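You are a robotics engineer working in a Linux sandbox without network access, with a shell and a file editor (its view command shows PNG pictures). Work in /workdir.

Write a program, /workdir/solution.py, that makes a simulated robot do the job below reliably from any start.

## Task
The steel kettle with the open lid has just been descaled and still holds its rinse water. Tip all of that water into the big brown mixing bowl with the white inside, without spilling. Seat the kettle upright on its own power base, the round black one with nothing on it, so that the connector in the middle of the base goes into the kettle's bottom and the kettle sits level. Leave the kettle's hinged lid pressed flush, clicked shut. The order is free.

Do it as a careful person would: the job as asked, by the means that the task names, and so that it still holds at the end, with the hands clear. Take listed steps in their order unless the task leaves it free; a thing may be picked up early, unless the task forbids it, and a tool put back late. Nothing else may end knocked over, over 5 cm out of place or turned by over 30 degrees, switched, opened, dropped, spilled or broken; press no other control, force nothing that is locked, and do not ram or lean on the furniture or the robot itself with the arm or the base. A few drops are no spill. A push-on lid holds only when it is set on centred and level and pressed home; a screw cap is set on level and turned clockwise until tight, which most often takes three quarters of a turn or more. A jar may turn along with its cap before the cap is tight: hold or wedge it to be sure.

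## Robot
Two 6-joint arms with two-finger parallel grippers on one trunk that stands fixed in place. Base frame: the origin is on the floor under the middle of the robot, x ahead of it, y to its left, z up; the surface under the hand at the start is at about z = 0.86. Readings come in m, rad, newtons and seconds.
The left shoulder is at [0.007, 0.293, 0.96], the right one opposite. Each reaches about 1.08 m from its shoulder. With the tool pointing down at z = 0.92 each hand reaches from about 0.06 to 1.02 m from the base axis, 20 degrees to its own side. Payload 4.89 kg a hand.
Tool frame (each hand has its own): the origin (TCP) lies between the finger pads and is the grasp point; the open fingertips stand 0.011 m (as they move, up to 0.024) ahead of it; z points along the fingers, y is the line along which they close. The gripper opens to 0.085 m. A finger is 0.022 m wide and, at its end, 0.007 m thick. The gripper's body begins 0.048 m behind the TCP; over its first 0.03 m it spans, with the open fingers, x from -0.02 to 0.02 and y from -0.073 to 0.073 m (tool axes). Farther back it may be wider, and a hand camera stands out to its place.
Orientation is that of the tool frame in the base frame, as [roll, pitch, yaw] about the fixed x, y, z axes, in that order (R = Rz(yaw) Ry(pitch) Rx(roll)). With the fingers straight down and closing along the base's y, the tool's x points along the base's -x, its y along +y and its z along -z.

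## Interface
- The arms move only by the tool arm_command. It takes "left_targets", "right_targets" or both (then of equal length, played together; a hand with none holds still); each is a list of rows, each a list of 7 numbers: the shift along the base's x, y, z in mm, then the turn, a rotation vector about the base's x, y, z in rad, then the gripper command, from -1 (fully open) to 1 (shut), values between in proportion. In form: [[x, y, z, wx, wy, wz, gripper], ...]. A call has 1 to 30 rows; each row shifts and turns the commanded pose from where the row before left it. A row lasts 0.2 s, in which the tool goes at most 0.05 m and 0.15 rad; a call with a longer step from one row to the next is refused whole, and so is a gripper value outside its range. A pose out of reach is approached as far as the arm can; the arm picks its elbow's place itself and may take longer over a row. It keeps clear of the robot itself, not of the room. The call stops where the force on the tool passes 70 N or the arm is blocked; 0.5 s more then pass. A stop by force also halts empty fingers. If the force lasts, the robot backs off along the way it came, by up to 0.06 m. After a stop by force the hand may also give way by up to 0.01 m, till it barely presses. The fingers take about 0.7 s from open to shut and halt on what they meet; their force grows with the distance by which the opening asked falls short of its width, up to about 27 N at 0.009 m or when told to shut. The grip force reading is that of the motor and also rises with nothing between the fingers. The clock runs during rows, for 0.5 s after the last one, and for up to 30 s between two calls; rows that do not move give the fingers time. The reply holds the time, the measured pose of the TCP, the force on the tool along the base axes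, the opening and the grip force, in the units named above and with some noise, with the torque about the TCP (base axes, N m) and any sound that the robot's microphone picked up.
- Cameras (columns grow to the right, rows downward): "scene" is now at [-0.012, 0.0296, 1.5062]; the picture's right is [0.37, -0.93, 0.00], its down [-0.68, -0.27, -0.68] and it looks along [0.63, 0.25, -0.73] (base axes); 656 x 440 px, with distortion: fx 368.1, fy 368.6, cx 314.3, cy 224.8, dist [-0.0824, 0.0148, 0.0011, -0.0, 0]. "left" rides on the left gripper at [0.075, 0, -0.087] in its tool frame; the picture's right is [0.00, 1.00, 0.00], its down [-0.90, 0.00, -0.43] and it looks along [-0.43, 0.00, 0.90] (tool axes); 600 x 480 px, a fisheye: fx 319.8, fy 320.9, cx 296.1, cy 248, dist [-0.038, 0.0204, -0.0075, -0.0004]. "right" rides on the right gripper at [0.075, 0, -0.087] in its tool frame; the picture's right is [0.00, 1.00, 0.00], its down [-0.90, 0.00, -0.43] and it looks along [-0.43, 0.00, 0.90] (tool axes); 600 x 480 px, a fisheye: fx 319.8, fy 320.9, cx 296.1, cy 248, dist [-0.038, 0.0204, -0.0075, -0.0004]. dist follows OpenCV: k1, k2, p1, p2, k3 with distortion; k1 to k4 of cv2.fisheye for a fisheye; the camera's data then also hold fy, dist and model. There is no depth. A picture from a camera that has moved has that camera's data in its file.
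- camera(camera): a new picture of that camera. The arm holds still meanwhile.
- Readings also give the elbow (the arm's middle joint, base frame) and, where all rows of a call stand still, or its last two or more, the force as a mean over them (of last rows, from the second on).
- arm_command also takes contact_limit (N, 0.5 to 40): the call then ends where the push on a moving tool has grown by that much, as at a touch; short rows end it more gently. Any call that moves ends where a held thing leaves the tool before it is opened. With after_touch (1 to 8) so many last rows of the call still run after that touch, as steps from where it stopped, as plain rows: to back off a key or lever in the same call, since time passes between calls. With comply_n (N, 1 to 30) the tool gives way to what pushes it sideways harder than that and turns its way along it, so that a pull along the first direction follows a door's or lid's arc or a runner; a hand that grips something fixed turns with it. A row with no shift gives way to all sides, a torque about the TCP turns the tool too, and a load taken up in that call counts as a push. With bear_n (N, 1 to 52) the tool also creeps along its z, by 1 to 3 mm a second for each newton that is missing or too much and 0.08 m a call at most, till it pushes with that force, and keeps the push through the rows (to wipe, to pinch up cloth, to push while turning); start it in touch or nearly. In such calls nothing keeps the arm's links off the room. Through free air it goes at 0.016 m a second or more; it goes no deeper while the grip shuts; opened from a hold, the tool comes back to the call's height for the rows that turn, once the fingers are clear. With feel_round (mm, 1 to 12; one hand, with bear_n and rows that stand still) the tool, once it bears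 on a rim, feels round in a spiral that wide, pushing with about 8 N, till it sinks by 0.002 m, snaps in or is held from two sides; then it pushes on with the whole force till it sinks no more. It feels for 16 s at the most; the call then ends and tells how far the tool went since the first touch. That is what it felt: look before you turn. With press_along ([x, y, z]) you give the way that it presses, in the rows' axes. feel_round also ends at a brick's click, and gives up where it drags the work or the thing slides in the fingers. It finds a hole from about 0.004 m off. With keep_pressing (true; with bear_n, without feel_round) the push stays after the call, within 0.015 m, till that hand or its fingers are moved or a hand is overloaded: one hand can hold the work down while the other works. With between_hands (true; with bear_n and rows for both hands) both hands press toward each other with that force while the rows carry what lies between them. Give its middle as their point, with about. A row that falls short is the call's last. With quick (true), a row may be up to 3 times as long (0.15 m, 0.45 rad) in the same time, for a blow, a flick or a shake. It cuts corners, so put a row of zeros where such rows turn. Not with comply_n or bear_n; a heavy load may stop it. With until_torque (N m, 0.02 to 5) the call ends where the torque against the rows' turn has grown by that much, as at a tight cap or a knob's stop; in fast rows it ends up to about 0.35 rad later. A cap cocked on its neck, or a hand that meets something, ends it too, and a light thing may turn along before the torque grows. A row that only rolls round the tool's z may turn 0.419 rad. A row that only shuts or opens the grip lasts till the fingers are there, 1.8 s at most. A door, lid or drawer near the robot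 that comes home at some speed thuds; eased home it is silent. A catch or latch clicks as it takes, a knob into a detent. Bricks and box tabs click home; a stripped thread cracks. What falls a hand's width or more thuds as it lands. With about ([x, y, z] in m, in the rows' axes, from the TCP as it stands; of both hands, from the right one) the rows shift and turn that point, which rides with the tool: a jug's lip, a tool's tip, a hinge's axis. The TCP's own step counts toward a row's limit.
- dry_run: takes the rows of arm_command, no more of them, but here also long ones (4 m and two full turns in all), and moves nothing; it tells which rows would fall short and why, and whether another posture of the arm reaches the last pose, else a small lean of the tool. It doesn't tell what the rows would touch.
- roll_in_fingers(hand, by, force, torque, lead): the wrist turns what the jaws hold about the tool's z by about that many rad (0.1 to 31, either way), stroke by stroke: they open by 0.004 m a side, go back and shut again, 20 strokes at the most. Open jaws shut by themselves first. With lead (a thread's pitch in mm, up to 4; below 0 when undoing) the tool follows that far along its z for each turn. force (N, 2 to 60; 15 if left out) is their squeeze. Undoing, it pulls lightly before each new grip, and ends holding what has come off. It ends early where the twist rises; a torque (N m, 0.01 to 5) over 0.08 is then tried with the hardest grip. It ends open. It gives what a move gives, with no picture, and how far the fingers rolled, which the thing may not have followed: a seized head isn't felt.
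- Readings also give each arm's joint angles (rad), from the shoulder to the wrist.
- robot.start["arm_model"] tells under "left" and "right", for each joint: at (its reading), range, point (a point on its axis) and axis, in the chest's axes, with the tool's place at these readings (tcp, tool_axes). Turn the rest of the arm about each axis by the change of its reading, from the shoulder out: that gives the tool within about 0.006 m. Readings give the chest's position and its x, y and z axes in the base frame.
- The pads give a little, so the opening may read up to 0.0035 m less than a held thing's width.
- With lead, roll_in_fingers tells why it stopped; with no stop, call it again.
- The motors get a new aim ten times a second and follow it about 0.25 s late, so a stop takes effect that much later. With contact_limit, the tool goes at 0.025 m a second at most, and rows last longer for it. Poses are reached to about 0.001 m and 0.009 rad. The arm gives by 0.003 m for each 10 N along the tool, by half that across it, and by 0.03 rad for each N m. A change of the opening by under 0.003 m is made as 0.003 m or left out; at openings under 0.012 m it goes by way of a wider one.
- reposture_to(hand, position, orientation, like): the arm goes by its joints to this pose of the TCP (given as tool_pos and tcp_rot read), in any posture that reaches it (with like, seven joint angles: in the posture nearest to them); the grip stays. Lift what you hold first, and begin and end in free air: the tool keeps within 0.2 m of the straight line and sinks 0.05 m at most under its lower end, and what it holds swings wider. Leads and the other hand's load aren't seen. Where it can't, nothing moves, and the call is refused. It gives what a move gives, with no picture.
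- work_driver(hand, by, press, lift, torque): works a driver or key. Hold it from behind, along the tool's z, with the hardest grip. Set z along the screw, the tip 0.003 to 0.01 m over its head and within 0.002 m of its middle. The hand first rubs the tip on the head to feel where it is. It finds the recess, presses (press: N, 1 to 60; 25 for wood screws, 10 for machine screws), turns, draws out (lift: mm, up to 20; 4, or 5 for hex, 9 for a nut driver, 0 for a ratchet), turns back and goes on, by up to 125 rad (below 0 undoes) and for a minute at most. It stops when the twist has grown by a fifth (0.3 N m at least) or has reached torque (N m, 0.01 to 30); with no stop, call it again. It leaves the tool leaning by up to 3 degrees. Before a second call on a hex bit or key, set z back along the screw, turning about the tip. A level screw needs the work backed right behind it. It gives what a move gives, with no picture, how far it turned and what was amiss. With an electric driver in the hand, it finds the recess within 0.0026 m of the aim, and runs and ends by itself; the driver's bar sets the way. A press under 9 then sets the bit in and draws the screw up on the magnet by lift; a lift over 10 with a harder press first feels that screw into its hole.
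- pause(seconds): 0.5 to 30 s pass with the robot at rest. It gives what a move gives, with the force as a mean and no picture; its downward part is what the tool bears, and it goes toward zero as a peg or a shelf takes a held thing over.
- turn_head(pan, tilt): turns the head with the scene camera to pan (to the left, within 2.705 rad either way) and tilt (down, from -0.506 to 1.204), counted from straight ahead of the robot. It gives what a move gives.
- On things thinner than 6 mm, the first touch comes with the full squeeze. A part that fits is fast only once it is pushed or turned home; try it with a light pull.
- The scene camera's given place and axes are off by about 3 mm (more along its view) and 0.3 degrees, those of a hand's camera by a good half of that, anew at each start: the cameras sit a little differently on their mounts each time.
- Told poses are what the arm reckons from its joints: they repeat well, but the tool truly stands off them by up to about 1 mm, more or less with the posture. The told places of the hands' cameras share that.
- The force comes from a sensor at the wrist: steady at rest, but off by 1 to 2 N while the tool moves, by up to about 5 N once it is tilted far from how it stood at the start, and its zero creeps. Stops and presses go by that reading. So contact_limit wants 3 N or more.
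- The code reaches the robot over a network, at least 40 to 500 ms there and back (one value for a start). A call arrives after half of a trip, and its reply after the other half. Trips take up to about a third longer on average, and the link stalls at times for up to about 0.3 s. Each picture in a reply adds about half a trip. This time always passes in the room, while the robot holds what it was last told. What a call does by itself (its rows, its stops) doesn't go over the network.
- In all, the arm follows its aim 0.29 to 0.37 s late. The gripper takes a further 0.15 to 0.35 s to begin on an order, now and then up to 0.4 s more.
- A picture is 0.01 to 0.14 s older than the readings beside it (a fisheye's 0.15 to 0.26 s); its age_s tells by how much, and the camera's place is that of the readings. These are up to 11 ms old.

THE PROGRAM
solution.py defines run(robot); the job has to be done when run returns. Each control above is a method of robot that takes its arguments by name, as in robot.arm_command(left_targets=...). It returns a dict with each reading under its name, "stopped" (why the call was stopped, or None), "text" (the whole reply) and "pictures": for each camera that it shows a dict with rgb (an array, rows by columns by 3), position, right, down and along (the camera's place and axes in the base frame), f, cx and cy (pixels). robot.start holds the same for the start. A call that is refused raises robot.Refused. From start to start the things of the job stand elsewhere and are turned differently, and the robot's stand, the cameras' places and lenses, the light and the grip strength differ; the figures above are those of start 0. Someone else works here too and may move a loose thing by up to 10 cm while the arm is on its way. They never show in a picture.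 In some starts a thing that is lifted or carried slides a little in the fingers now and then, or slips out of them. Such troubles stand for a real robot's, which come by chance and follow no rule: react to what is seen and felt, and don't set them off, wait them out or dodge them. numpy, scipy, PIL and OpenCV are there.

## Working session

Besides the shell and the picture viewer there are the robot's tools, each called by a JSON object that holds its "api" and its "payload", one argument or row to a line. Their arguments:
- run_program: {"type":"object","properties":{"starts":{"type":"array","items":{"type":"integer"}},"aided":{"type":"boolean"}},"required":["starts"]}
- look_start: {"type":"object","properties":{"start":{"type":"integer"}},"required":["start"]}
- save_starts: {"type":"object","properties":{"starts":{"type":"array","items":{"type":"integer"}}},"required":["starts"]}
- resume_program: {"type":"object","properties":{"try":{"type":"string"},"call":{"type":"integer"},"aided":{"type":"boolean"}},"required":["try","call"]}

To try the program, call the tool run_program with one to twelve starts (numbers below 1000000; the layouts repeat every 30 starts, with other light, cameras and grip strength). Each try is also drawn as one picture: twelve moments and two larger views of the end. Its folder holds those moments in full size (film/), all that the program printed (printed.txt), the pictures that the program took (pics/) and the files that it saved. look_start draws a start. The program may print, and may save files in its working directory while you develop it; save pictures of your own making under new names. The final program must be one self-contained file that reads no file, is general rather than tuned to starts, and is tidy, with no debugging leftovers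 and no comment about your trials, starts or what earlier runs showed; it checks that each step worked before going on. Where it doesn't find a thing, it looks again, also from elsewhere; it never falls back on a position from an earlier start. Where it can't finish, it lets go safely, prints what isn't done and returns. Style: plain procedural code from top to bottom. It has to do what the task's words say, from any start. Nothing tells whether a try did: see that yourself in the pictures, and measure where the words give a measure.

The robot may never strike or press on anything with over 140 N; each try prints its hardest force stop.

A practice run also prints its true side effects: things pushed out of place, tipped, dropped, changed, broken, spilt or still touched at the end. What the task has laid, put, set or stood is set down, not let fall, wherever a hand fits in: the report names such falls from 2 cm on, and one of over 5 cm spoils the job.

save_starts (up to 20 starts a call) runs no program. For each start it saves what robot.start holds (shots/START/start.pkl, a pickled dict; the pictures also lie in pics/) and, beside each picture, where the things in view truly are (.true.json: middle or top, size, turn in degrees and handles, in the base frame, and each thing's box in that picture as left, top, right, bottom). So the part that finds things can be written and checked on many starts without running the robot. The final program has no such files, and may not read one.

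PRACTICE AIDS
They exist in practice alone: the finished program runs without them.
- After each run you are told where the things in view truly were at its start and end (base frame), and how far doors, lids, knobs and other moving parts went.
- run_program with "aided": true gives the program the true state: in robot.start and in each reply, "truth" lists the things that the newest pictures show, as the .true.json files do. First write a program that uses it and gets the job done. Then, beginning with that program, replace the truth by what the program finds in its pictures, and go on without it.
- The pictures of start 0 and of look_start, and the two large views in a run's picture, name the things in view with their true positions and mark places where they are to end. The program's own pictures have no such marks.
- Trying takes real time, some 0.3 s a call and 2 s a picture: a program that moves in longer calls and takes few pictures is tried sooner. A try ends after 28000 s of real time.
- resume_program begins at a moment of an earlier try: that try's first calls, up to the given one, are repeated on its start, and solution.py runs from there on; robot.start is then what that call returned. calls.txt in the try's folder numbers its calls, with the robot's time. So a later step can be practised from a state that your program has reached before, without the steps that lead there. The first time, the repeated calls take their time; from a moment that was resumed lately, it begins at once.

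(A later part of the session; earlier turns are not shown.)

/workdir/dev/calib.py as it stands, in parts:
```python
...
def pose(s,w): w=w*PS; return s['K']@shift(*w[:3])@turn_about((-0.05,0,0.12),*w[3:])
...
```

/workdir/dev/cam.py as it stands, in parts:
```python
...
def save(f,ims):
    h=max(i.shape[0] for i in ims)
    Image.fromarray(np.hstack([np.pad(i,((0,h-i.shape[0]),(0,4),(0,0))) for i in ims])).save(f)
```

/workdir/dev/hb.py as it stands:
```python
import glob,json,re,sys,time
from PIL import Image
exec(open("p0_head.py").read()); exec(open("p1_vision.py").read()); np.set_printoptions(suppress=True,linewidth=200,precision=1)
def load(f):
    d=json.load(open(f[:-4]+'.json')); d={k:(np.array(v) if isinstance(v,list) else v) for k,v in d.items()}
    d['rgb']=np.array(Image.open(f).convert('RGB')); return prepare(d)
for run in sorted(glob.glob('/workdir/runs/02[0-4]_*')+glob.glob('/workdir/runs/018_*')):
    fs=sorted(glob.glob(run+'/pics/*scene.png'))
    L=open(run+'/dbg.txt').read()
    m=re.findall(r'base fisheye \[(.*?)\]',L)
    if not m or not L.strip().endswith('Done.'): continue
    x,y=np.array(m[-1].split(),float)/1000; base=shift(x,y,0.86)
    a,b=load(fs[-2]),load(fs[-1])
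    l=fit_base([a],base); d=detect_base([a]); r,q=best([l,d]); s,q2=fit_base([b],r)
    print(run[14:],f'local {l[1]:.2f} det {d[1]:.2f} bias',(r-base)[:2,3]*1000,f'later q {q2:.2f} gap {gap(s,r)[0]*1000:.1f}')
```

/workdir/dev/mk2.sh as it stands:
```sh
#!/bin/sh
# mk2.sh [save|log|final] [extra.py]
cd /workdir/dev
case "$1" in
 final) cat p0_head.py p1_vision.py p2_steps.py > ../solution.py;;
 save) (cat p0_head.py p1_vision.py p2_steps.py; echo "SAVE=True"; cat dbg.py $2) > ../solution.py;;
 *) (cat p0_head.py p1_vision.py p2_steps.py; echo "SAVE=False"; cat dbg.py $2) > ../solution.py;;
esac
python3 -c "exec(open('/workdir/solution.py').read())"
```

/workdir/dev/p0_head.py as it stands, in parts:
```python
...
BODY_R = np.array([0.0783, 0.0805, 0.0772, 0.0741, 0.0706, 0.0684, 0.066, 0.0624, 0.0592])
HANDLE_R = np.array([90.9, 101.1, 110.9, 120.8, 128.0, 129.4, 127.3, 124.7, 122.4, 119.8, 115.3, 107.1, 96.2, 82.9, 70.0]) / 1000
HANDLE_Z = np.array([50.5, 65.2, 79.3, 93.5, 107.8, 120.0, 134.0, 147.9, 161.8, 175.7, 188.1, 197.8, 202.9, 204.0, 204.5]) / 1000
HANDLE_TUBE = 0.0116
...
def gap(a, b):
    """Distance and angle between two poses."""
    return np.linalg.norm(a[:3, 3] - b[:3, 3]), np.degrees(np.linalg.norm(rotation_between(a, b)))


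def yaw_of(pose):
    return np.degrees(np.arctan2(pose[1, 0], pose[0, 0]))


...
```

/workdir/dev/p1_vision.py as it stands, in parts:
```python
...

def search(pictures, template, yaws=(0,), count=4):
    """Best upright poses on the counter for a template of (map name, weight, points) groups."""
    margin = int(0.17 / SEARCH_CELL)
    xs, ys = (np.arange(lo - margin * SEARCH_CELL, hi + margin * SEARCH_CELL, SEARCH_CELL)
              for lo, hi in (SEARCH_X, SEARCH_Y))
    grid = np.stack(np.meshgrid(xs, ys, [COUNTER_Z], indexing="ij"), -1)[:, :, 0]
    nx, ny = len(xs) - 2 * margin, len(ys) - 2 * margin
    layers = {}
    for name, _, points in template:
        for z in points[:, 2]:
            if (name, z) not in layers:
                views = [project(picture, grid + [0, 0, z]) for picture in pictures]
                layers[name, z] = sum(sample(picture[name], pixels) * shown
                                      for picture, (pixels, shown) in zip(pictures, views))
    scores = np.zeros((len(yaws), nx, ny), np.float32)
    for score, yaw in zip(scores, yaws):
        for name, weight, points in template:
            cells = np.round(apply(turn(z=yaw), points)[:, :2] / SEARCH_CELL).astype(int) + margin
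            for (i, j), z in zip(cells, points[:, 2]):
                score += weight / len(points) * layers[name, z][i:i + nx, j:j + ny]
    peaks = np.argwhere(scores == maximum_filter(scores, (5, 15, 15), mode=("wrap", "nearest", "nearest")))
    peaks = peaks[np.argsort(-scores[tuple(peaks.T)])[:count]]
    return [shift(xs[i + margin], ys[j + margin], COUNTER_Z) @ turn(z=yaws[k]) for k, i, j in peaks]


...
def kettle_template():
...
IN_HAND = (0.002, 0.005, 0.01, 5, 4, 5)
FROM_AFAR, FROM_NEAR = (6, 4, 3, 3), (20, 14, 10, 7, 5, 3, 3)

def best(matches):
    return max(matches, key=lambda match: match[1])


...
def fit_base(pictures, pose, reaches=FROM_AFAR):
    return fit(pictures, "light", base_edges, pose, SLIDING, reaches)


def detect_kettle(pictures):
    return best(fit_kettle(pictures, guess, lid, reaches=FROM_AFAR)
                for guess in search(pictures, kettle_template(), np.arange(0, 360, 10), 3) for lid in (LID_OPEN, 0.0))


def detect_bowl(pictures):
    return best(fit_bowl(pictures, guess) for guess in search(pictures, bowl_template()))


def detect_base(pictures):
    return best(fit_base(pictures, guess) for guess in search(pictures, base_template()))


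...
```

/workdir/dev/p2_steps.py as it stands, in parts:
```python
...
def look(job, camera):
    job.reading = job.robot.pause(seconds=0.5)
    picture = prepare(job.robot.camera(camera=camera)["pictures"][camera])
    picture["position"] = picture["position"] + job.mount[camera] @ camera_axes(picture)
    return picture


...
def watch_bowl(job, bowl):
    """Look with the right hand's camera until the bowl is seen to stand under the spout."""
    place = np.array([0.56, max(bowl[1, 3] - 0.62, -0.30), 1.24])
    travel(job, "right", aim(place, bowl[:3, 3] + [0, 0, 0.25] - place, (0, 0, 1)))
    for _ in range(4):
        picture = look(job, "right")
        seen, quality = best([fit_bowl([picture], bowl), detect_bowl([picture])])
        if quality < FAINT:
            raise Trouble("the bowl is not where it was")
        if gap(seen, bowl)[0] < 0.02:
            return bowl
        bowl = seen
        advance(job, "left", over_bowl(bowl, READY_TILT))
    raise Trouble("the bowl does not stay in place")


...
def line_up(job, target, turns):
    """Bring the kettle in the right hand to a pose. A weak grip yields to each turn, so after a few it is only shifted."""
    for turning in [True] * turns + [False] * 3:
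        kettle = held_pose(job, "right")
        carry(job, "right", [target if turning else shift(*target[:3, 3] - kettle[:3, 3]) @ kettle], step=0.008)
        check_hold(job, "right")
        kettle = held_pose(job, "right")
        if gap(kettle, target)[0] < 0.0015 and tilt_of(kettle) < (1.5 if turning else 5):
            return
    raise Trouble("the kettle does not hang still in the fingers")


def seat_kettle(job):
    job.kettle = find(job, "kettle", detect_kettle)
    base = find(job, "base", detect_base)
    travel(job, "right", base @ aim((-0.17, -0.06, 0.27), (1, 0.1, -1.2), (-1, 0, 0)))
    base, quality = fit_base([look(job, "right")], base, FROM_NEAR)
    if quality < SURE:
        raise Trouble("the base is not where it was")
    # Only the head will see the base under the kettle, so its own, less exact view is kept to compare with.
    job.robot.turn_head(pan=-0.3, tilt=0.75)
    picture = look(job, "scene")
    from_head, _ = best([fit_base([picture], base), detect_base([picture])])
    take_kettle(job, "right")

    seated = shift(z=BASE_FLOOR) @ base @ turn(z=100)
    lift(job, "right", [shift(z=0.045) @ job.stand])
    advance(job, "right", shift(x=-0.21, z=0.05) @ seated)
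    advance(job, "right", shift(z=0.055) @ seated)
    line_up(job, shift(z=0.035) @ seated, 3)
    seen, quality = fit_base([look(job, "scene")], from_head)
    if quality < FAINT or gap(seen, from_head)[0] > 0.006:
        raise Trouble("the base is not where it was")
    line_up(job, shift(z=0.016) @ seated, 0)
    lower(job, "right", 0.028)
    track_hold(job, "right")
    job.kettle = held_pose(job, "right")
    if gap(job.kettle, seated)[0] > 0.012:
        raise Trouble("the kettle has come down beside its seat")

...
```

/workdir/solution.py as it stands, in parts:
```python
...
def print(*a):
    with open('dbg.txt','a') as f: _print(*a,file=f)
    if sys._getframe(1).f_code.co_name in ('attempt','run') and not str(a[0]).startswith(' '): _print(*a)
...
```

```bash
cd /workdir; python3 - <<'EOF'
import glob,re,numpy as np
E=[]
for f in sorted(glob.glob('/workdir/runs/0[12][0-9]_*/dbg.txt')):
    if f[14:17]<'016': continue
    for l in open(f):
        m=re.search(r'bowl fisheye \[(.*?)\] q (\S+) true \[(.*?)\]',l)
        if m and float(m[2])>0.4: E.append(np.r_[np.array(m[1].split(),float)-np.array(eval(m[3]))[:2]*1000,float(m[2])])
E=np.array(E); print(len(E),E.mean(0).round(2),E.std(0).round(2),np.sort(np.hypot(*E[:,:2].T))[-6:].round(1),E[:,2].min())
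EOF
cd dev; python3 - <<'EOF'
s=open('p2_steps.py').read()
def rep(s,a,b,n=1):
    assert s.count(a)==n,(a,s.count(a)); return s.replace(a,b)
s=rep(s,'''    picture = look(job, "scene")
    from_head, _ = best([fit_base([picture], base), detect_base([picture])])
''','''    from_head, _ = detect_base([look(job, "scene")])
''')
s=rep(s,'gap(seen, from_head)[0] > 0.006','gap(seen, from_head)[0] > 0.01')
s=rep(s,'''        if gap(seen, bowl)[0] < 0.02:
            return bowl
''','''        if gap(seen, bowl)[0] < 0.02:
            return seen
''')
s=rep(s,'''    """Bring the kettle in the right hand to a pose. A weak grip yields to each turn, so after a few it is only shifted."""''','''    """Bring the kettle in the right hand to a pose. It may yield in the grip, so after some turns it is only shifted."""''')
s=rep(s,'''so after some turns it is only shifted."""''','''so after some turns, only shift it."""''')
open('p2_steps.py','w').write(s)
s=open('p1_vision.py').read()
s=rep(s,'np.arange(0, 360, 10), 3)','np.arange(0, 360, 10))')
s=rep(s,'def search(pictures, template, yaws=(0,), count=4):','def search(pictures, template, yaws=(0,)):')
s=rep(s,'[:count]]','[:5]]')
s=rep(s,'"""Best upright poses on the counter for a template','"""The five best upright poses on the counter for a template')
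open('p1_vision.py','w').write(s)
s=open('p0_head.py').read()
s=rep(s,'HANDLE_R = np.array([90.9, 101.1, 110.9, 120.8, 128.0, 129.4, 127.3, 124.7, 122.4, 119.8, 115.3, 107.1, 96.2, 82.9, 70.0]) / 1000','HANDLE_R = np.array([0.0909, 0.1011, 0.1109, 0.1208, 0.1280, 0.1294, 0.1273, 0.1247,\n                     0.1224, 0.1198, 0.1153, 0.1071, 0.0962, 0.0829, 0.0700])')
s=rep(s,'HANDLE_Z = np.array([50.5, 65.2, 79.3, 93.5, 107.8, 120.0, 134.0, 147.9, 161.8, 175.7, 188.1, 197.8, 202.9, 204.0, 204.5]) / 1000','HANDLE_Z = np.array([0.0505, 0.0652, 0.0793, 0.0935, 0.1078, 0.1200, 0.1340, 0.1479,\n                     0.1618, 0.1757, 0.1881, 0.1978, 0.2029, 0.2040, 0.2045])')
open('p0_head.py','w').write(s)
EOF
./mk2.sh final; awk 'length>120{print FILENAME": "FNR": "length}' ../solution.py; cd ..; ls runs/024_start71/pics | grep -v json | tr '\n' ' '; grep -n camera runs/024_start71/calls.txt | sed -n 17,36p | cut -c1-100
```

```text
47 [-1.55 -0.49  0.83] [2.15 3.01 0.11] [ 6.1  6.1  7.2  8.6 11.3 11.9] 0.66
000_left.png 000_right.png 000_scene.png 014_right.png 022_right.png 026_right.png 037_right.png 046_right.png 054_right.png 061_left.png 066_left.png 069_left.png 073_left.png 079_left.png 082_left.png 086_left.png 091_right.png 094_left.png 100_left.png 114_left.png 128_right.png 135_right.png 142_right.png 146_scene.png 157_right.png 164_right.png 171_right.png 174_scene.png 185_right.png 190_left.png 196_right.png 203_right.png 206_scene.png 217_right.png 222_left.png 226_left.png 235_right.png 241_left.png 246_right.png 253_right.png 256_scene.png 266_right.png 273_right.png 280_right.png 283_scene.png 293_right.png 300_right.png 306_right.png 309_scene.png 313_right.png 316_right.png 319_right.png 324_right.png 327_right.png 330_right.png 333_right.png 335_scene.png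 338_right.png 341_right.png 344_right.png 348_right.png 88:88 238.5 s camera
100:100 271.6 s camera
106:106 297.1 s camera
112:112 319.4 s camera
115:115 322.0 s camera
125:125 351.6 s camera
131:131 375.3 s camera
137:137 397.7 s camera
140:140 399.9 s camera
150:150 429.3 s camera
155:155 445.6 s camera
160:160 462.1 s camera
166:166 484.6 s camera
169:169 486.9 s camera
179:179 516.5 s camera
184:184 532.8 s camera
188:188 540.4 s camera
196:196 560.8 s camera
201:201 577.0 s camera
206:206 593.3 s camera
```

```bash
cd /workdir/dev; cat > hc.py <<'EOF'
exec(open('hb.py').read().split('for run in')[0])
for n in ('128_right','157_right','185_right','190_left','217_right','222_left','226_left','235_right','241_left','266_right'):
    p=load(f'/workdir/runs/024_start71/pics/{n}.png'); t=time.time()
    G=search([p],kettle_template(),np.arange(0,360,10)); r,q=detect_kettle([p])
    print(n,p['position'],f'q {q:.2f}',r[:2,3]*1000,round(yaw_of(r)),[(np.round(g[:2,3]*1000).tolist(),round(yaw_of(g))) for g in G[:3]],round(time.time()-t,1))
ims=[Image.open(f'/workdir/runs/024_start71/pics/{n}.png') for n in ('128_right','217_right','222_left')]
c=Image.new('RGB',(1800,480)); [c.paste(i,(600*k,0)) for k,i in enumerate(ims)]; c.save('v.png')
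EOF
python3 hc.py
```

```text
128_right [ 0.3 -0.2  1.3] q 0.86 [ 487.8 -100.2] 90 [([492.0, -100.0], 90), ([472.0, -104.0], 30), ([544.0, -280.0], 180)] 0.7
157_right [ 0.3 -0.2  1.3] q 0.47 [ 488.4 -100.6] 94 [([496.0, -104.0], 90), ([472.0, -104.0], 30), ([544.0, -280.0], 180)] 0.7
185_right [ 0.3 -0.2  1.3] q 0.48 [ 488.5 -100.5] 93 [([496.0, -104.0], 90), ([544.0, -280.0], 180), ([472.0, -104.0], 30)] 0.7
190_left [0.3 0.1 1.3] q 0.62 [ 488.6 -100.5] 90 [([484.0, -108.0], 90), ([560.0, -316.0], -50), ([480.0, -124.0], -140)] 0.7
217_right [ 0.3 -0.2  1.3] q 0.29 [ 473.  -105.6] 31 [([496.0, -108.0], 90), ([472.0, -104.0], 30), ([544.0, -280.0], 180)] 0.7
222_left [0.3 0.1 1.3] q 0.59 [ 487.7 -101.4] 91 [([484.0, -108.0], 90), ([480.0, -124.0], -140), ([568.0, -328.0], -50)] 0.7
226_left [0.3 0.5 1.3] q 0.30 [653.2  71.6] 155 [([548.0, 64.0], 130), ([536.0, 60.0], -30), ([568.0, 68.0], -150)] 0.7
235_right [ 0.3 -0.2  1.3] q 0.26 [ 481.7 -108. ] 29 [([492.0, -108.0], 90), ([480.0, -108.0], 30), ([544.0, -280.0], 180)] 0.7
241_left [0.3 0.1 1.3] q 0.63 [ 488.5 -100.7] 90 [([484.0, -108.0], 90), ([568.0, -332.0], -50), ([584.0, -368.0], -60)] 0.7
266_right [ 0.3 -0.2  1.3] q 0.88 [ 487.6 -100.5] 90 [([492.0, -100.0], 90), ([472.0, -104.0], 30), ([544.0, -280.0], 180)] 0.7
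```

View /workdir/dev/v.png

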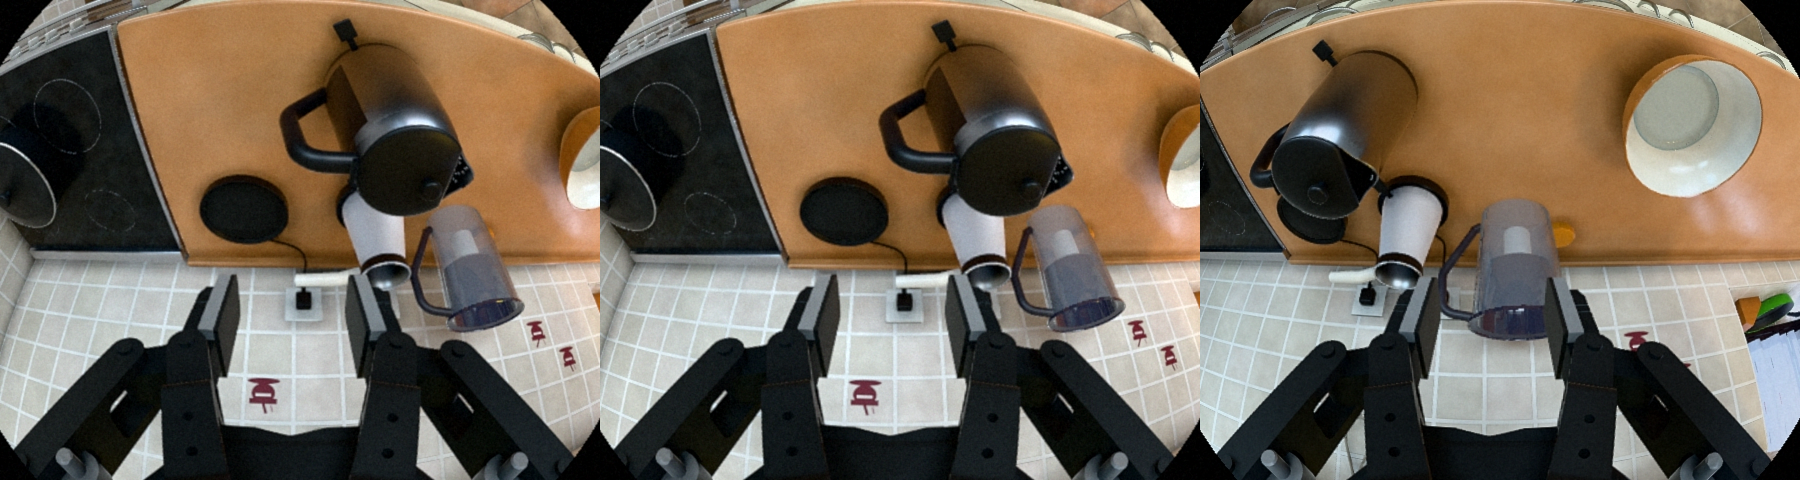

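```bash
cd /workdir/dev; cat > hd.py <<'EOF'
exec(open('hb.py').read().split('for run in')[0])
from multiprocessing import Pool
def one(f):
    global FROM_AFAR
    p=load(f); out=[]
    for R in ((6,4,3,3),(10,6,4,3,3)):
        FROM_AFAR=R; fit_base.__defaults__=(R,)
        out.append([np.r_[r[:2,3]*1000,q] for r,q in (detect_kettle([p]),detect_bowl([p]),detect_base([p]))])
    return f,np.array(out)
fs=[f'/workdir/runs/024_start71/pics/{n}.png' for n in ('128_right','157_right','185_right','190_left','217_right','222_left','235_right')]
for run in sorted(glob.glob('/workdir/runs/02[023]_*')+glob.glob('/workdir/runs/01[68]_*')):
    g=sorted(glob.glob(run+'/pics/*scene.png')); fs+=g[1:2]+g[-3:-2]
with Pool(4) as P:
    n=0;Q=[]
    for f,o in P.imap(one,fs):
        d=np.abs(o[1]-o[0]); n+=1; Q.append(o[:,:,2])
        if (((d[:,:2].max(1)>2)|(d[:,2]>0.04))&(o[:,:,2].max(0)>0.45)).any(): print(f[14:],np.round(o[0]*[1,1,100]).tolist(),np.round(o[1]*[1,1,100]).tolist())
Q=np.array(Q[7:]); print(n,Q.min(0).tolist(),Q.mean(0).round(3).tolist())
EOF
time python3 hd.py
```

```text
024_start71/pics/157_right.png [[488.0, -101.0, 47.0], [946.0, 623.0, 15.0], [757.0, -328.0, 99.0]] [[488.0, -100.0, 87.0], [946.0, 622.0, 15.0], [757.0, -328.0, 99.0]]
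024_start71/pics/185_right.png [[489.0, -100.0, 48.0], [954.0, 622.0, 13.0], [757.0, -328.0, 99.0]] [[488.0, -100.0, 87.0], [647.0, -22.0, 21.0], [757.0, -328.0, 99.0]]
024_start71/pics/190_left.png [[489.0, -100.0, 62.0], [494.0, 407.0, 86.0], [757.0, -327.0, 62.0]] [[490.0, -99.0, 69.0], [494.0, 407.0, 86.0], [757.0, -327.0, 62.0]]
024_start71/pics/217_right.png [[473.0, -106.0, 29.0], [948.0, 639.0, 17.0], [756.0, -328.0, 99.0]] [[487.0, -100.0, 85.0], [948.0, 639.0, 17.0], [756.0, -328.0, 99.0]]
024_start71/pics/222_left.png [[488.0, -101.0, 59.0], [494.0, 407.0, 88.0], [757.0, -327.0, 62.0]] [[490.0, -99.0, 68.0], [494.0, 407.0, 88.0], [757.0, -327.0, 62.0]]
024_start71/pics/235_right.png [[482.0, -108.0, 26.0], [950.0, 618.0, 15.0], [757.0, -328.0, 99.0]] [[488.0, -100.0, 89.0], [950.0, 618.0, 15.0], [757.0, -328.0, 99.0]]
77 [[0.7644392848014832, 0.8386200666427612, 0.6308057904243469], [0.7644330263137817, 0.8386192321777344, 0.6309303045272827]] [[0.868, 0.936, 0.814], [0.868, 0.936, 0.814]]
real	0m52.373s
user	1m40.085s
sys	0m3.257s
```

```bash
cd /workdir/dev; sed -i 's/^FROM_AFAR, FROM_NEAR = (6, 4, 3, 3)/FROM_AFAR, FROM_NEAR = (10, 6, 4, 3, 3)/' p1_vision.py; grep -n '^FROM_AFAR' p1_vision.py; ./mk2.sh log
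```

```text
264:FROM_AFAR, FROM_NEAR = (10, 6, 4, 3, 3), (20, 14, 10, 7, 5, 3, 3)
```

{"api": "run_program", "payload": {
  "starts": [71,90,91,92,93,94,95,96,97,98,99,100],
  "aided": true
}}

```text
start 71: the program ran to its end; ended at 283 s after 138 calls; force stops 0; side effects: none; picture: runs/025_start71/film.png
truly, at the start (base frame, m): electric kettle middle [0.49, -0.133, 0.97], turned -90.0 degrees; mixing bowl middle [0.493, 0.41, 0.91], turned 106.0 degrees; kettle base top [0.76, -0.325, 0.877], turned -90.0 degrees; kettle lid middle [0.491, -0.154, 1.138], turned to 81.8 degrees (shut 0.0, open 82.0); kettle switch middle [0.392, -0.157, 0.882], turned to 0.0 degrees (shut 0.0, open 14.0)
truly, at the end (base frame, m): electric kettle middle [0.764, -0.356, 0.986], turned -81.0 degrees; mixing bowl middle [0.493, 0.41, 0.91], turned 106.0 degrees; kettle base top [0.76, -0.325, 0.877], turned -90.0 degrees; kettle lid middle [0.76, -0.327, 1.095], turned to -0.0 degrees (shut 0.0, open 82.0)
truly, parts that move: kettle lid turns from 0 (shut) to 82 (open) degrees: 81.8 at the start, 0 to 81.8 on the way, -0 at the end; kettle switch turns from 0 (shut) to 14 (open) degrees: 0 at the start, 0 to 0 on the way, 0 at the end; coffee pot switch turns from 0 (shut) to 14 (open) degrees: -0 at the start, -0 to -0 on the way, -0 at the end; jam cupboard door turns from 0 (shut) to 100 (open) degrees: 0 at the start, 0 to 0 on the way, 0 at the end; top stack drawer slides from 0 (shut) to 351 (open) mm: 0 at the start, 0 to 0 on the way, 0 at the end; front left hob knob turns from 0 (shut) to 160 (open) degrees: 0 at the start, 0 to 0 on the way, 0 at the end; back left hob knob turns from 0 (shut) to 160 (open) degrees: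 0 at the start, 0 to 0 on the way, 0 at the end
Done.

start 90: the program ran to its end; ended at 305 s after 141 calls; force stops 0; side effects: none; picture: runs/025_start90/film.png
truly, at the start (base frame, m): electric kettle middle [0.49, -0.082, 0.97], turned -90.0 degrees; mixing bowl middle [0.483, 0.468, 0.91], turned -66.0 degrees; kettle base top [0.76, -0.275, 0.877], turned -90.0 degrees; kettle lid middle [0.491, -0.104, 1.138], turned to 81.8 degrees (shut 0.0, open 82.0); kettle switch middle [0.392, -0.106, 0.882], turned to 0.0 degrees (shut 0.0, open 14.0)
truly, at the end (base frame, m): electric kettle middle [0.764, -0.304, 0.986], turned -81.0 degrees; mixing bowl middle [0.483, 0.468, 0.91], turned -66.0 degrees; kettle base top [0.76, -0.275, 0.877], turned -90.0 degrees; kettle lid middle [0.76, -0.275, 1.095], turned to -0.0 degrees (shut 0.0, open 82.0)
truly, parts that move: kettle lid turns from 0 (shut) to 82 (open) degrees: 81.8 at the start, -0 to 81.8 on the way, -0 at the end; kettle switch turns from 0 (shut) to 14 (open) degrees: 0 at the start, 0 to 0 on the way, 0 at the end; coffee pot switch turns from 0 (shut) to 14 (open) degrees: -0 at the start, -0 to -0 on the way, -0 at the end; jam cupboard door turns from 0 (shut) to 100 (open) degrees: 0 at the start, 0 to 0 on the way, 0 at the end; top stack drawer slides from 0 (shut) to 351 (open) mm: 0 at the start, 0 to 0 on the way, 0 at the end; cup cupboard door turns from 0 (shut) to 100 (open) degrees: 0 at the start, 0 to 0 on the way, 0 at the end; front left hob knob turns from 0 (shut) to 160 (open) degrees: 0 at the start, 0 to 0 on the way, 0 at the end; back left hob knob turns from 0 (shut) to 160 (open) degrees: 0 at the start, 0 to 0 on the way,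 0 at the end
Done.

start 91: the program ran to its end; ended at 664 s after 298 calls; force stops 0; side effects: none; picture: runs/025_start91/film.png
truly, at the start (base frame, m): electric kettle middle [0.49, -0.082, 0.97], turned -90.0 degrees; mixing bowl middle [0.499, 0.303, 0.91], turned -142.0 degrees; kettle base top [0.76, -0.275, 0.877], turned -90.0 degrees; kettle lid middle [0.491, -0.104, 1.138], turned to 81.8 degrees (shut 0.0, open 82.0); kettle switch middle [0.392, -0.106, 0.882], turned to 0.0 degrees (shut 0.0, open 14.0)
truly, at the end (base frame, m): electric kettle middle [0.517, -0.064, 0.97], turned -87.0 degrees; mixing bowl middle [0.499, 0.303, 0.91], turned -141.0 degrees; kettle base top [0.76, -0.275, 0.877], turned -90.0 degrees; kettle lid middle [0.516, -0.035, 1.079], turned to -0.0 degrees (shut 0.0, open 82.0)
truly, parts that move: kettle lid turns from 0 (shut) to 82 (open) degrees: 81.8 at the start, -0 to 81.8 on the way, -0 at the end; kettle switch turns from 0 (shut) to 14 (open) degrees: 0 at the start, 0 to 0 on the way, 0 at the end; coffee pot switch turns from 0 (shut) to 14 (open) degrees: -0 at the start, -0 to -0 on the way, -0 at the end; jam cupboard door turns from 0 (shut) to 100 (open) degrees: 0 at the start, 0 to 0 on the way, 0 at the end; top stack drawer slides from 0 (shut) to 351 (open) mm: 0 at the start, 0 to 0 on the way, 0 at the end
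In seat_kettle: the right hand did not get where it was sent.
In seat_kettle: the right hand did not get where it was sent.
In seat_kettle: the right hand did not get where it was sent.
In seat_kettle: the right hand did not get where it was sent.
In seat_kettle: the right hand did not get where it was sent.
In seat_kettle: the right hand did not get where it was sent.
In seat_kettle: the right hand did not get where it was sent.
In seat_kettle: the right hand did not get where it was sent.
Not done: seating the kettle on its base.

start 92: the program ran to its end; ended at 294 s after 139 calls; force stops 0; side effects: none; picture: runs/025_start92/film.png
truly, at the start (base frame, m): electric kettle middle [0.49, -0.083, 0.97], turned -90.0 degrees; mixing bowl middle [0.49, 0.35, 0.91], turned 80.0 degrees; kettle base top [0.76, -0.275, 0.877], turned -90.0 degrees; kettle lid middle [0.491, -0.104, 1.138], turned to 81.8 degrees (shut 0.0, open 82.0); jam cupboard door middle [0.625, -0.144, 1.678], turned to 0.0 degrees (shut 0.0, open 100.0); kettle switch middle [0.392, -0.107, 0.882], turned to 0.0 degrees (shut 0.0, open 14.0)
truly, at the end (base frame, m): electric kettle middle [0.765, -0.306, 0.986], turned -80.0 degrees; mixing bowl middle [0.49, 0.35, 0.91], turned 80.0 degrees; kettle base top [0.76, -0.275, 0.877], turned -90.0 degrees; kettle lid middle [0.761, -0.277, 1.095], turned to -0.0 degrees (shut 0.0, open 82.0)
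truly, parts that move: kettle lid turns from 0 (shut) to 82 (open) degrees: 81.8 at the start, -0 to 81.8 on the way, -0 at the end; jam cupboard door turns from 0 (shut) to 100 (open) degrees: 0 at the start, 0 to 0 on the way, 0 at the end; kettle switch turns from 0 (shut) to 14 (open) degrees: 0 at the start, 0 to 0 on the way, 0 at the end; coffee pot switch turns from 0 (shut) to 14 (open) degrees: -0 at the start, -0 to -0 on the way, -0 at the end; top stack drawer slides from 0 (shut) to 351 (open) mm: 0 at the start, 0 to 0 on the way, 0 at the end; front left hob knob turns from 0 (shut) to 160 (open) degrees: 0 at the start, 0 to 0 on the way, 0 at the end; back left hob knob turns from 0 (shut) to 160 (open) degrees: 0 at the start, 0 to 0 on the way, 0 at the end
Done.

start 93: the program ran to its end; ended at 486 s after 231 calls; force stops 0; side effects: none; picture: runs/025_start93/film.png
truly, at the start (base frame, m): electric kettle middle [0.49, -0.132, 0.97], turned -90.0 degrees; mixing bowl middle [0.518, 0.272, 0.91], turned 165.0 degrees; kettle base top [0.76, -0.325, 0.877], turned -90.0 degrees; kettle lid middle [0.491, -0.154, 1.138], turned to 81.8 degrees (shut 0.0, open 82.0); kettle switch middle [0.392, -0.156, 0.882], turned to 0.0 degrees (shut 0.0, open 14.0)
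truly, at the end (base frame, m): electric kettle middle [0.765, -0.357, 0.986], turned -81.0 degrees; mixing bowl middle [0.518, 0.272, 0.91], turned 165.0 degrees; kettle base top [0.76, -0.325, 0.877], turned -90.0 degrees; kettle lid middle [0.761, -0.328, 1.095], turned to -0.0 degrees (shut 0.0, open 82.0)
truly, parts that move: kettle lid turns from 0 (shut) to 82 (open) degrees: 81.8 at the start, -0 to 81.8 on the way, -0 at the end; kettle switch turns from 0 (shut) to 14 (open) degrees: 0 at the start, 0 to 0 on the way, 0 at the end; coffee pot switch turns from 0 (shut) to 14 (open) degrees: -0 at the start, -0 to -0 on the way, -0 at the end; jam cupboard door turns from 0 (shut) to 100 (open) degrees: 0 at the start, 0 to 0 on the way, 0 at the end; top stack drawer slides from 0 (shut) to 351 (open) mm: 0 at the start, 0 to 0 on the way, 0 at the end; front left hob knob turns from 0 (shut) to 160 (open) degrees: 0 at the start, 0 to 0 on the way, 0 at the end; back left hob knob turns from 0 (shut) to 160 (open) degrees: 0 at the start, 0 to 0 on the way, 0 at the end
In empty_kettle: the kettle has slid in the fingers.
In empty_kettle: the kettle has slid in the fingers.
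In empty_kettle: the kettle has slid in the fingers.
Done.

start 94: the program ran to its end; ended at 288 s after 138 calls; force stops 0; side effects: none; picture: runs/025_start94/film.png
truly, at the start (base frame, m): electric kettle middle [0.49, -0.033, 0.97], turned -90.0 degrees; mixing bowl middle [0.608, 0.536, 0.91], turned -74.0 degrees; kettle base top [0.76, -0.225, 0.877], turned -90.0 degrees; kettle lid middle [0.491, -0.054, 1.138], turned to 81.8 degrees (shut 0.0, open 82.0); jam cupboard door middle [0.625, -0.094, 1.678], turned to 0.0 degrees (shut 0.0, open 100.0); kettle switch middle [0.392, -0.057, 0.882], turned to 0.0 degrees (shut 0.0, open 14.0)
truly, at the end (base frame, m): electric kettle middle [0.763, -0.257, 0.986], turned -81.0 degrees; mixing bowl middle [0.608, 0.536, 0.91], turned -74.0 degrees; kettle base top [0.76, -0.225, 0.877], turned -90.0 degrees; kettle lid middle [0.759, -0.228, 1.095], turned to -0.0 degrees (shut 0.0, open 82.0)
truly, parts that move: kettle lid turns from 0 (shut) to 82 (open) degrees: 81.8 at the start, -0 to 81.8 on the way, -0 at the end; jam cupboard door turns from 0 (shut) to 100 (open) degrees: 0 at the start, 0 to 0 on the way, 0 at the end; kettle switch turns from 0 (shut) to 14 (open) degrees: 0 at the start, 0 to 0 on the way, 0 at the end; coffee pot switch turns from 0 (shut) to 14 (open) degrees: -0 at the start, -0 to -0 on the way, -0 at the end; top stack drawer slides from 0 (shut) to 351 (open) mm: 0 at the start, 0 to 0 on the way, 0 at the end; cup cupboard door turns from 0 (shut) to 100 (open) degrees: 0 at the start, 0 to 0 on the way, 0 at the end; front left hob knob turns from 0 (shut) to 160 (open) degrees: 0 at the start, 0 to 0 on the way, 0 at the end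; back left hob knob turns from 0 (shut) to 160 (open) degrees: 0 at the start, 0 to 0 on the way, 0 at the end
Done.

start 95: the program ran to its end; ended at 298 s after 139 calls; force stops 0; side effects: none; picture: runs/025_start95/film.png
truly, at the start (base frame, m): electric kettle middle [0.54, -0.032, 0.97], turned -90.0 degrees; mixing bowl middle [0.543, 0.417, 0.91], turned 172.0 degrees; kettle base top [0.81, -0.225, 0.877], turned -90.0 degrees; kettle lid middle [0.541, -0.054, 1.138], turned to 81.8 degrees (shut 0.0, open 82.0); kettle switch middle [0.442, -0.056, 0.882], turned to 0.0 degrees (shut 0.0, open 14.0)
truly, at the end (base frame, m): electric kettle middle [0.814, -0.256, 0.986], turned -81.0 degrees; mixing bowl middle [0.543, 0.417, 0.91], turned 172.0 degrees; kettle base top [0.81, -0.225, 0.877], turned -90.0 degrees; kettle lid middle [0.81, -0.227, 1.095], turned to -0.0 degrees (shut 0.0, open 82.0)
truly, parts that move: kettle lid turns from 0 (shut) to 82 (open) degrees: 81.8 at the start, -0 to 81.8 on the way, -0 at the end; kettle switch turns from 0 (shut) to 14 (open) degrees: 0 at the start, 0 to 0 on the way, 0 at the end; jam cupboard door turns from 0 (shut) to 100 (open) degrees: 0 at the start, 0 to 0 on the way, 0 at the end; coffee pot switch turns from 0 (shut) to 14 (open) degrees: -0 at the start, -0 to -0 on the way, -0 at the end; top stack drawer slides from 0 (shut) to 351 (open) mm: 0 at the start, 0 to 0 on the way, 0 at the end; front left hob knob turns from 0 (shut) to 160 (open) degrees: 0 at the start, 0 to 0 on the way, 0 at the end; back left hob knob turns from 0 (shut) to 160 (open) degrees: 0 at the start, 0 to 0 on the way, 0 at the end
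Done.

start 96: the program ran to its end; ended at 287 s after 138 calls; force stops 0; side effects: none; picture: runs/025_start96/film.png
truly, at the start (base frame, m): electric kettle middle [0.54, -0.083, 0.97], turned -90.0 degrees; mixing bowl middle [0.611, 0.384, 0.91], turned -177.0 degrees; kettle base top [0.81, -0.275, 0.877], turned -90.0 degrees; kettle lid middle [0.541, -0.104, 1.138], turned to 81.8 degrees (shut 0.0, open 82.0)
truly, at the end (base frame, m): electric kettle middle [0.813, -0.306, 0.986], turned -81.0 degrees; mixing bowl middle [0.611, 0.384, 0.91], turned -177.0 degrees; kettle base top [0.81, -0.275, 0.877], turned -90.0 degrees; kettle lid middle [0.809, -0.277, 1.095], turned to -0.0 degrees (shut 0.0, open 82.0)
truly, parts that move: kettle lid turns from 0 (shut) to 82 (open) degrees: 81.8 at the start, -0 to 81.8 on the way, -0 at the end; kettle switch turns from 0 (shut) to 14 (open) degrees: 0 at the start, 0 to 0 on the way, 0 at the end; coffee pot switch turns from 0 (shut) to 14 (open) degrees: -0 at the start, -0 to -0 on the way, -0 at the end; jam cupboard door turns from 0 (shut) to 100 (open) degrees: 0 at the start, 0 to 0 on the way, 0 at the end; top stack drawer slides from 0 (shut) to 351 (open) mm: 0 at the start, 0 to 0 on the way, 0 at the end; cup cupboard door turns from 0 (shut) to 100 (open) degrees: 0 at the start, 0 to 0 on the way, 0 at the end; front left hob knob turns from 0 (shut) to 160 (open) degrees: 0 at the start, 0 to 0 on the way, 0 at the end; back left hob knob turns from 0 (shut) to 160 (open) degrees: 0 at the start, 0 to 0 on the way, 0 at the end
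Done.

start 97: the program ran to its end; ended at 310 s after 138 calls; force stops 0; side effects: none; picture: runs/025_start97/film.png
truly, at the start (base frame, m): electric kettle middle [0.49, -0.033, 0.97], turned -90.0 degrees; mixing bowl middle [0.457, 0.435, 0.91], turned 83.0 degrees; kettle base top [0.76, -0.225, 0.877], turned -90.0 degrees; kettle lid middle [0.491, -0.054, 1.138], turned to 81.8 degrees (shut 0.0, open 82.0); kettle switch middle [0.392, -0.057, 0.882], turned to 0.0 degrees (shut 0.0, open 14.0)
truly, at the end (base frame, m): electric kettle middle [0.763, -0.256, 0.986], turned -81.0 degrees; mixing bowl middle [0.457, 0.435, 0.91], turned 83.0 degrees; kettle base top [0.76, -0.225, 0.877], turned -90.0 degrees; kettle lid middle [0.759, -0.227, 1.095], turned to -0.0 degrees (shut 0.0, open 82.0)
truly, parts that move: kettle lid turns from 0 (shut) to 82 (open) degrees: 81.8 at the start, -0 to 81.8 on the way, -0 at the end; kettle switch turns from 0 (shut) to 14 (open) degrees: 0 at the start, 0 to 0 on the way, 0 at the end; coffee pot switch turns from 0 (shut) to 14 (open) degrees: -0 at the start, -0 to -0 on the way, -0 at the end; jam cupboard door turns from 0 (shut) to 100 (open) degrees: 0 at the start, 0 to 0 on the way, 0 at the end; top stack drawer slides from 0 (shut) to 351 (open) mm: 0 at the start, 0 to 0 on the way, 0 at the end; front left hob knob turns from 0 (shut) to 160 (open) degrees: 0 at the start, 0 to 0 on the way, 0 at the end; back left hob knob turns from 0 (shut) to 160 (open) degrees: 0 at the start, 0 to 0 on the way, 0 at the end
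Done.

start 98: the program ran to its end; ended at 316 s after 138 calls; force stops 0; side effects: none; picture: runs/025_start98/film.png
truly, at the start (base frame, m): electric kettle middle [0.49, -0.133, 0.97], turned -90.0 degrees; mixing bowl middle [0.547, 0.283, 0.91], turned -83.0 degrees; kettle base top [0.76, -0.325, 0.877], turned -90.0 degrees; kettle lid middle [0.491, -0.154, 1.138], turned to 81.8 degrees (shut 0.0, open 82.0); kettle switch middle [0.392, -0.157, 0.882], turned to 0.0 degrees (shut 0.0, open 14.0)
truly, at the end (base frame, m): electric kettle middle [0.766, -0.355, 0.986], turned -81.0 degrees; mixing bowl middle [0.547, 0.283, 0.91], turned -83.0 degrees; kettle base top [0.76, -0.325, 0.877], turned -90.0 degrees; kettle lid middle [0.762, -0.327, 1.095], turned to -0.0 degrees (shut 0.0, open 82.0)
truly, parts that move: kettle lid turns from 0 (shut) to 82 (open) degrees: 81.8 at the start, -0 to 81.8 on the way, -0 at the end; kettle switch turns from 0 (shut) to 14 (open) degrees: 0 at the start, 0 to 0 on the way, 0 at the end; coffee pot switch turns from 0 (shut) to 14 (open) degrees: -0 at the start, -0 to -0 on the way, -0 at the end; jam cupboard door turns from 0 (shut) to 100 (open) degrees: 0 at the start, 0 to 0 on the way, 0 at the end; top stack drawer slides from 0 (shut) to 351 (open) mm: 0 at the start, 0 to 0 on the way, 0 at the end; front left hob knob turns from 0 (shut) to 160 (open) degrees: 0 at the start, 0 to 0 on the way, 0 at the end; back left hob knob turns from 0 (shut) to 160 (open) degrees: 0 at the start, 0 to 0 on the way, 0 at the end
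Done.

start 99: the program ran to its end; ended at 338 s after 138 calls; force stops 0; side effects: none; picture: runs/025_start99/film.png
truly, at the start (base frame, m): electric kettle middle [0.54, -0.132, 0.97], turned -90.0 degrees; mixing bowl middle [0.589, 0.302, 0.91], turned -169.0 degrees; kettle base top [0.81, -0.325, 0.877], turned -90.0 degrees; kettle lid middle [0.541, -0.154, 1.138], turned to 81.8 degrees (shut 0.0, open 82.0)
truly, at the end (base frame, m): electric kettle middle [0.813, -0.356, 0.986], turned -81.0 degrees; mixing bowl middle [0.589, 0.302, 0.91], turned -169.0 degrees; kettle base top [0.81, -0.325, 0.877], turned -90.0 degrees; kettle lid middle [0.809, -0.327, 1.095], turned to -0.0 degrees (shut 0.0, open 82.0)
truly, parts that move: kettle lid turns from 0 (shut) to 82 (open) degrees: 81.8 at the start, -0 to 81.8 on the way, -0 at the end; kettle switch turns from 0 (shut) to 14 (open) degrees: 0 at the start, 0 to 0 on the way, 0 at the end; coffee pot switch turns from 0 (shut) to 14 (open) degrees: -0 at the start, -0 to -0 on the way, -0 at the end; jam cupboard door turns from 0 (shut) to 100 (open) degrees: 0 at the start, 0 to 0 on the way, 0 at the end; top stack drawer slides from 0 (shut) to 351 (open) mm: 0 at the start, 0 to 0 on the way, 0 at the end; front left hob knob turns from 0 (shut) to 160 (open) degrees: 0 at the start, 0 to 0 on the way, 0 at the end; back left hob knob turns from 0 (shut) to 160 (open) degrees: 0 at the start, 0 to 0 on the way, 0 at the end
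Done.

start 100: the program ran to its end; ended at 325 s after 138 calls; force stops 0; side effects: none; picture: runs/025_start100/film.png
truly, at the start (base frame, m): electric kettle middle [0.49, -0.033, 0.97], turned -90.0 degrees; mixing bowl middle [0.596, 0.545, 0.91], turned 80.0 degrees; kettle base top [0.76, -0.225, 0.877], turned -90.0 degrees; kettle lid middle [0.491, -0.054, 1.138], turned to 81.8 degrees (shut 0.0, open 82.0); kettle switch middle [0.392, -0.057, 0.882], turned to 0.0 degrees (shut 0.0, open 14.0)
truly, at the end (base frame, m): electric kettle middle [0.764, -0.256, 0.986], turned -81.0 degrees; mixing bowl middle [0.596, 0.545, 0.91], turned 80.0 degrees; kettle base top [0.76, -0.225, 0.877], turned -90.0 degrees; kettle lid middle [0.76, -0.227, 1.095], turned to -0.0 degrees (shut 0.0, open 82.0)
truly, parts that move: kettle lid turns from 0 (shut) to 82 (open) degrees: 81.8 at the start, -0 to 81.8 on the way, -0 at the end; kettle switch turns from 0 (shut) to 14 (open) degrees: 0 at the start, 0 to 0 on the way, 0 at the end; coffee pot switch turns from 0 (shut) to 14 (open) degrees: -0 at the start, -0 to -0 on the way, -0 at the end; jam cupboard door turns from 0 (shut) to 100 (open) degrees: 0 at the start, 0 to 0 on the way, 0 at the end; top stack drawer slides from 0 (shut) to 351 (open) mm: 0 at the start, 0 to 0 on the way, 0 at the end; cup cupboard door turns from 0 (shut) to 100 (open) degrees: 0 at the start, 0 to 0 on the way, 0 at the end; front left hob knob turns from 0 (shut) to 160 (open) degrees: 0 at the start, 0 to 0 on the way, 0 at the end; back left hob knob turns from 0 (shut) to 160 (open) degrees: 0 at the start, 0 to 0 on the way, 0 at the end
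Done.
```

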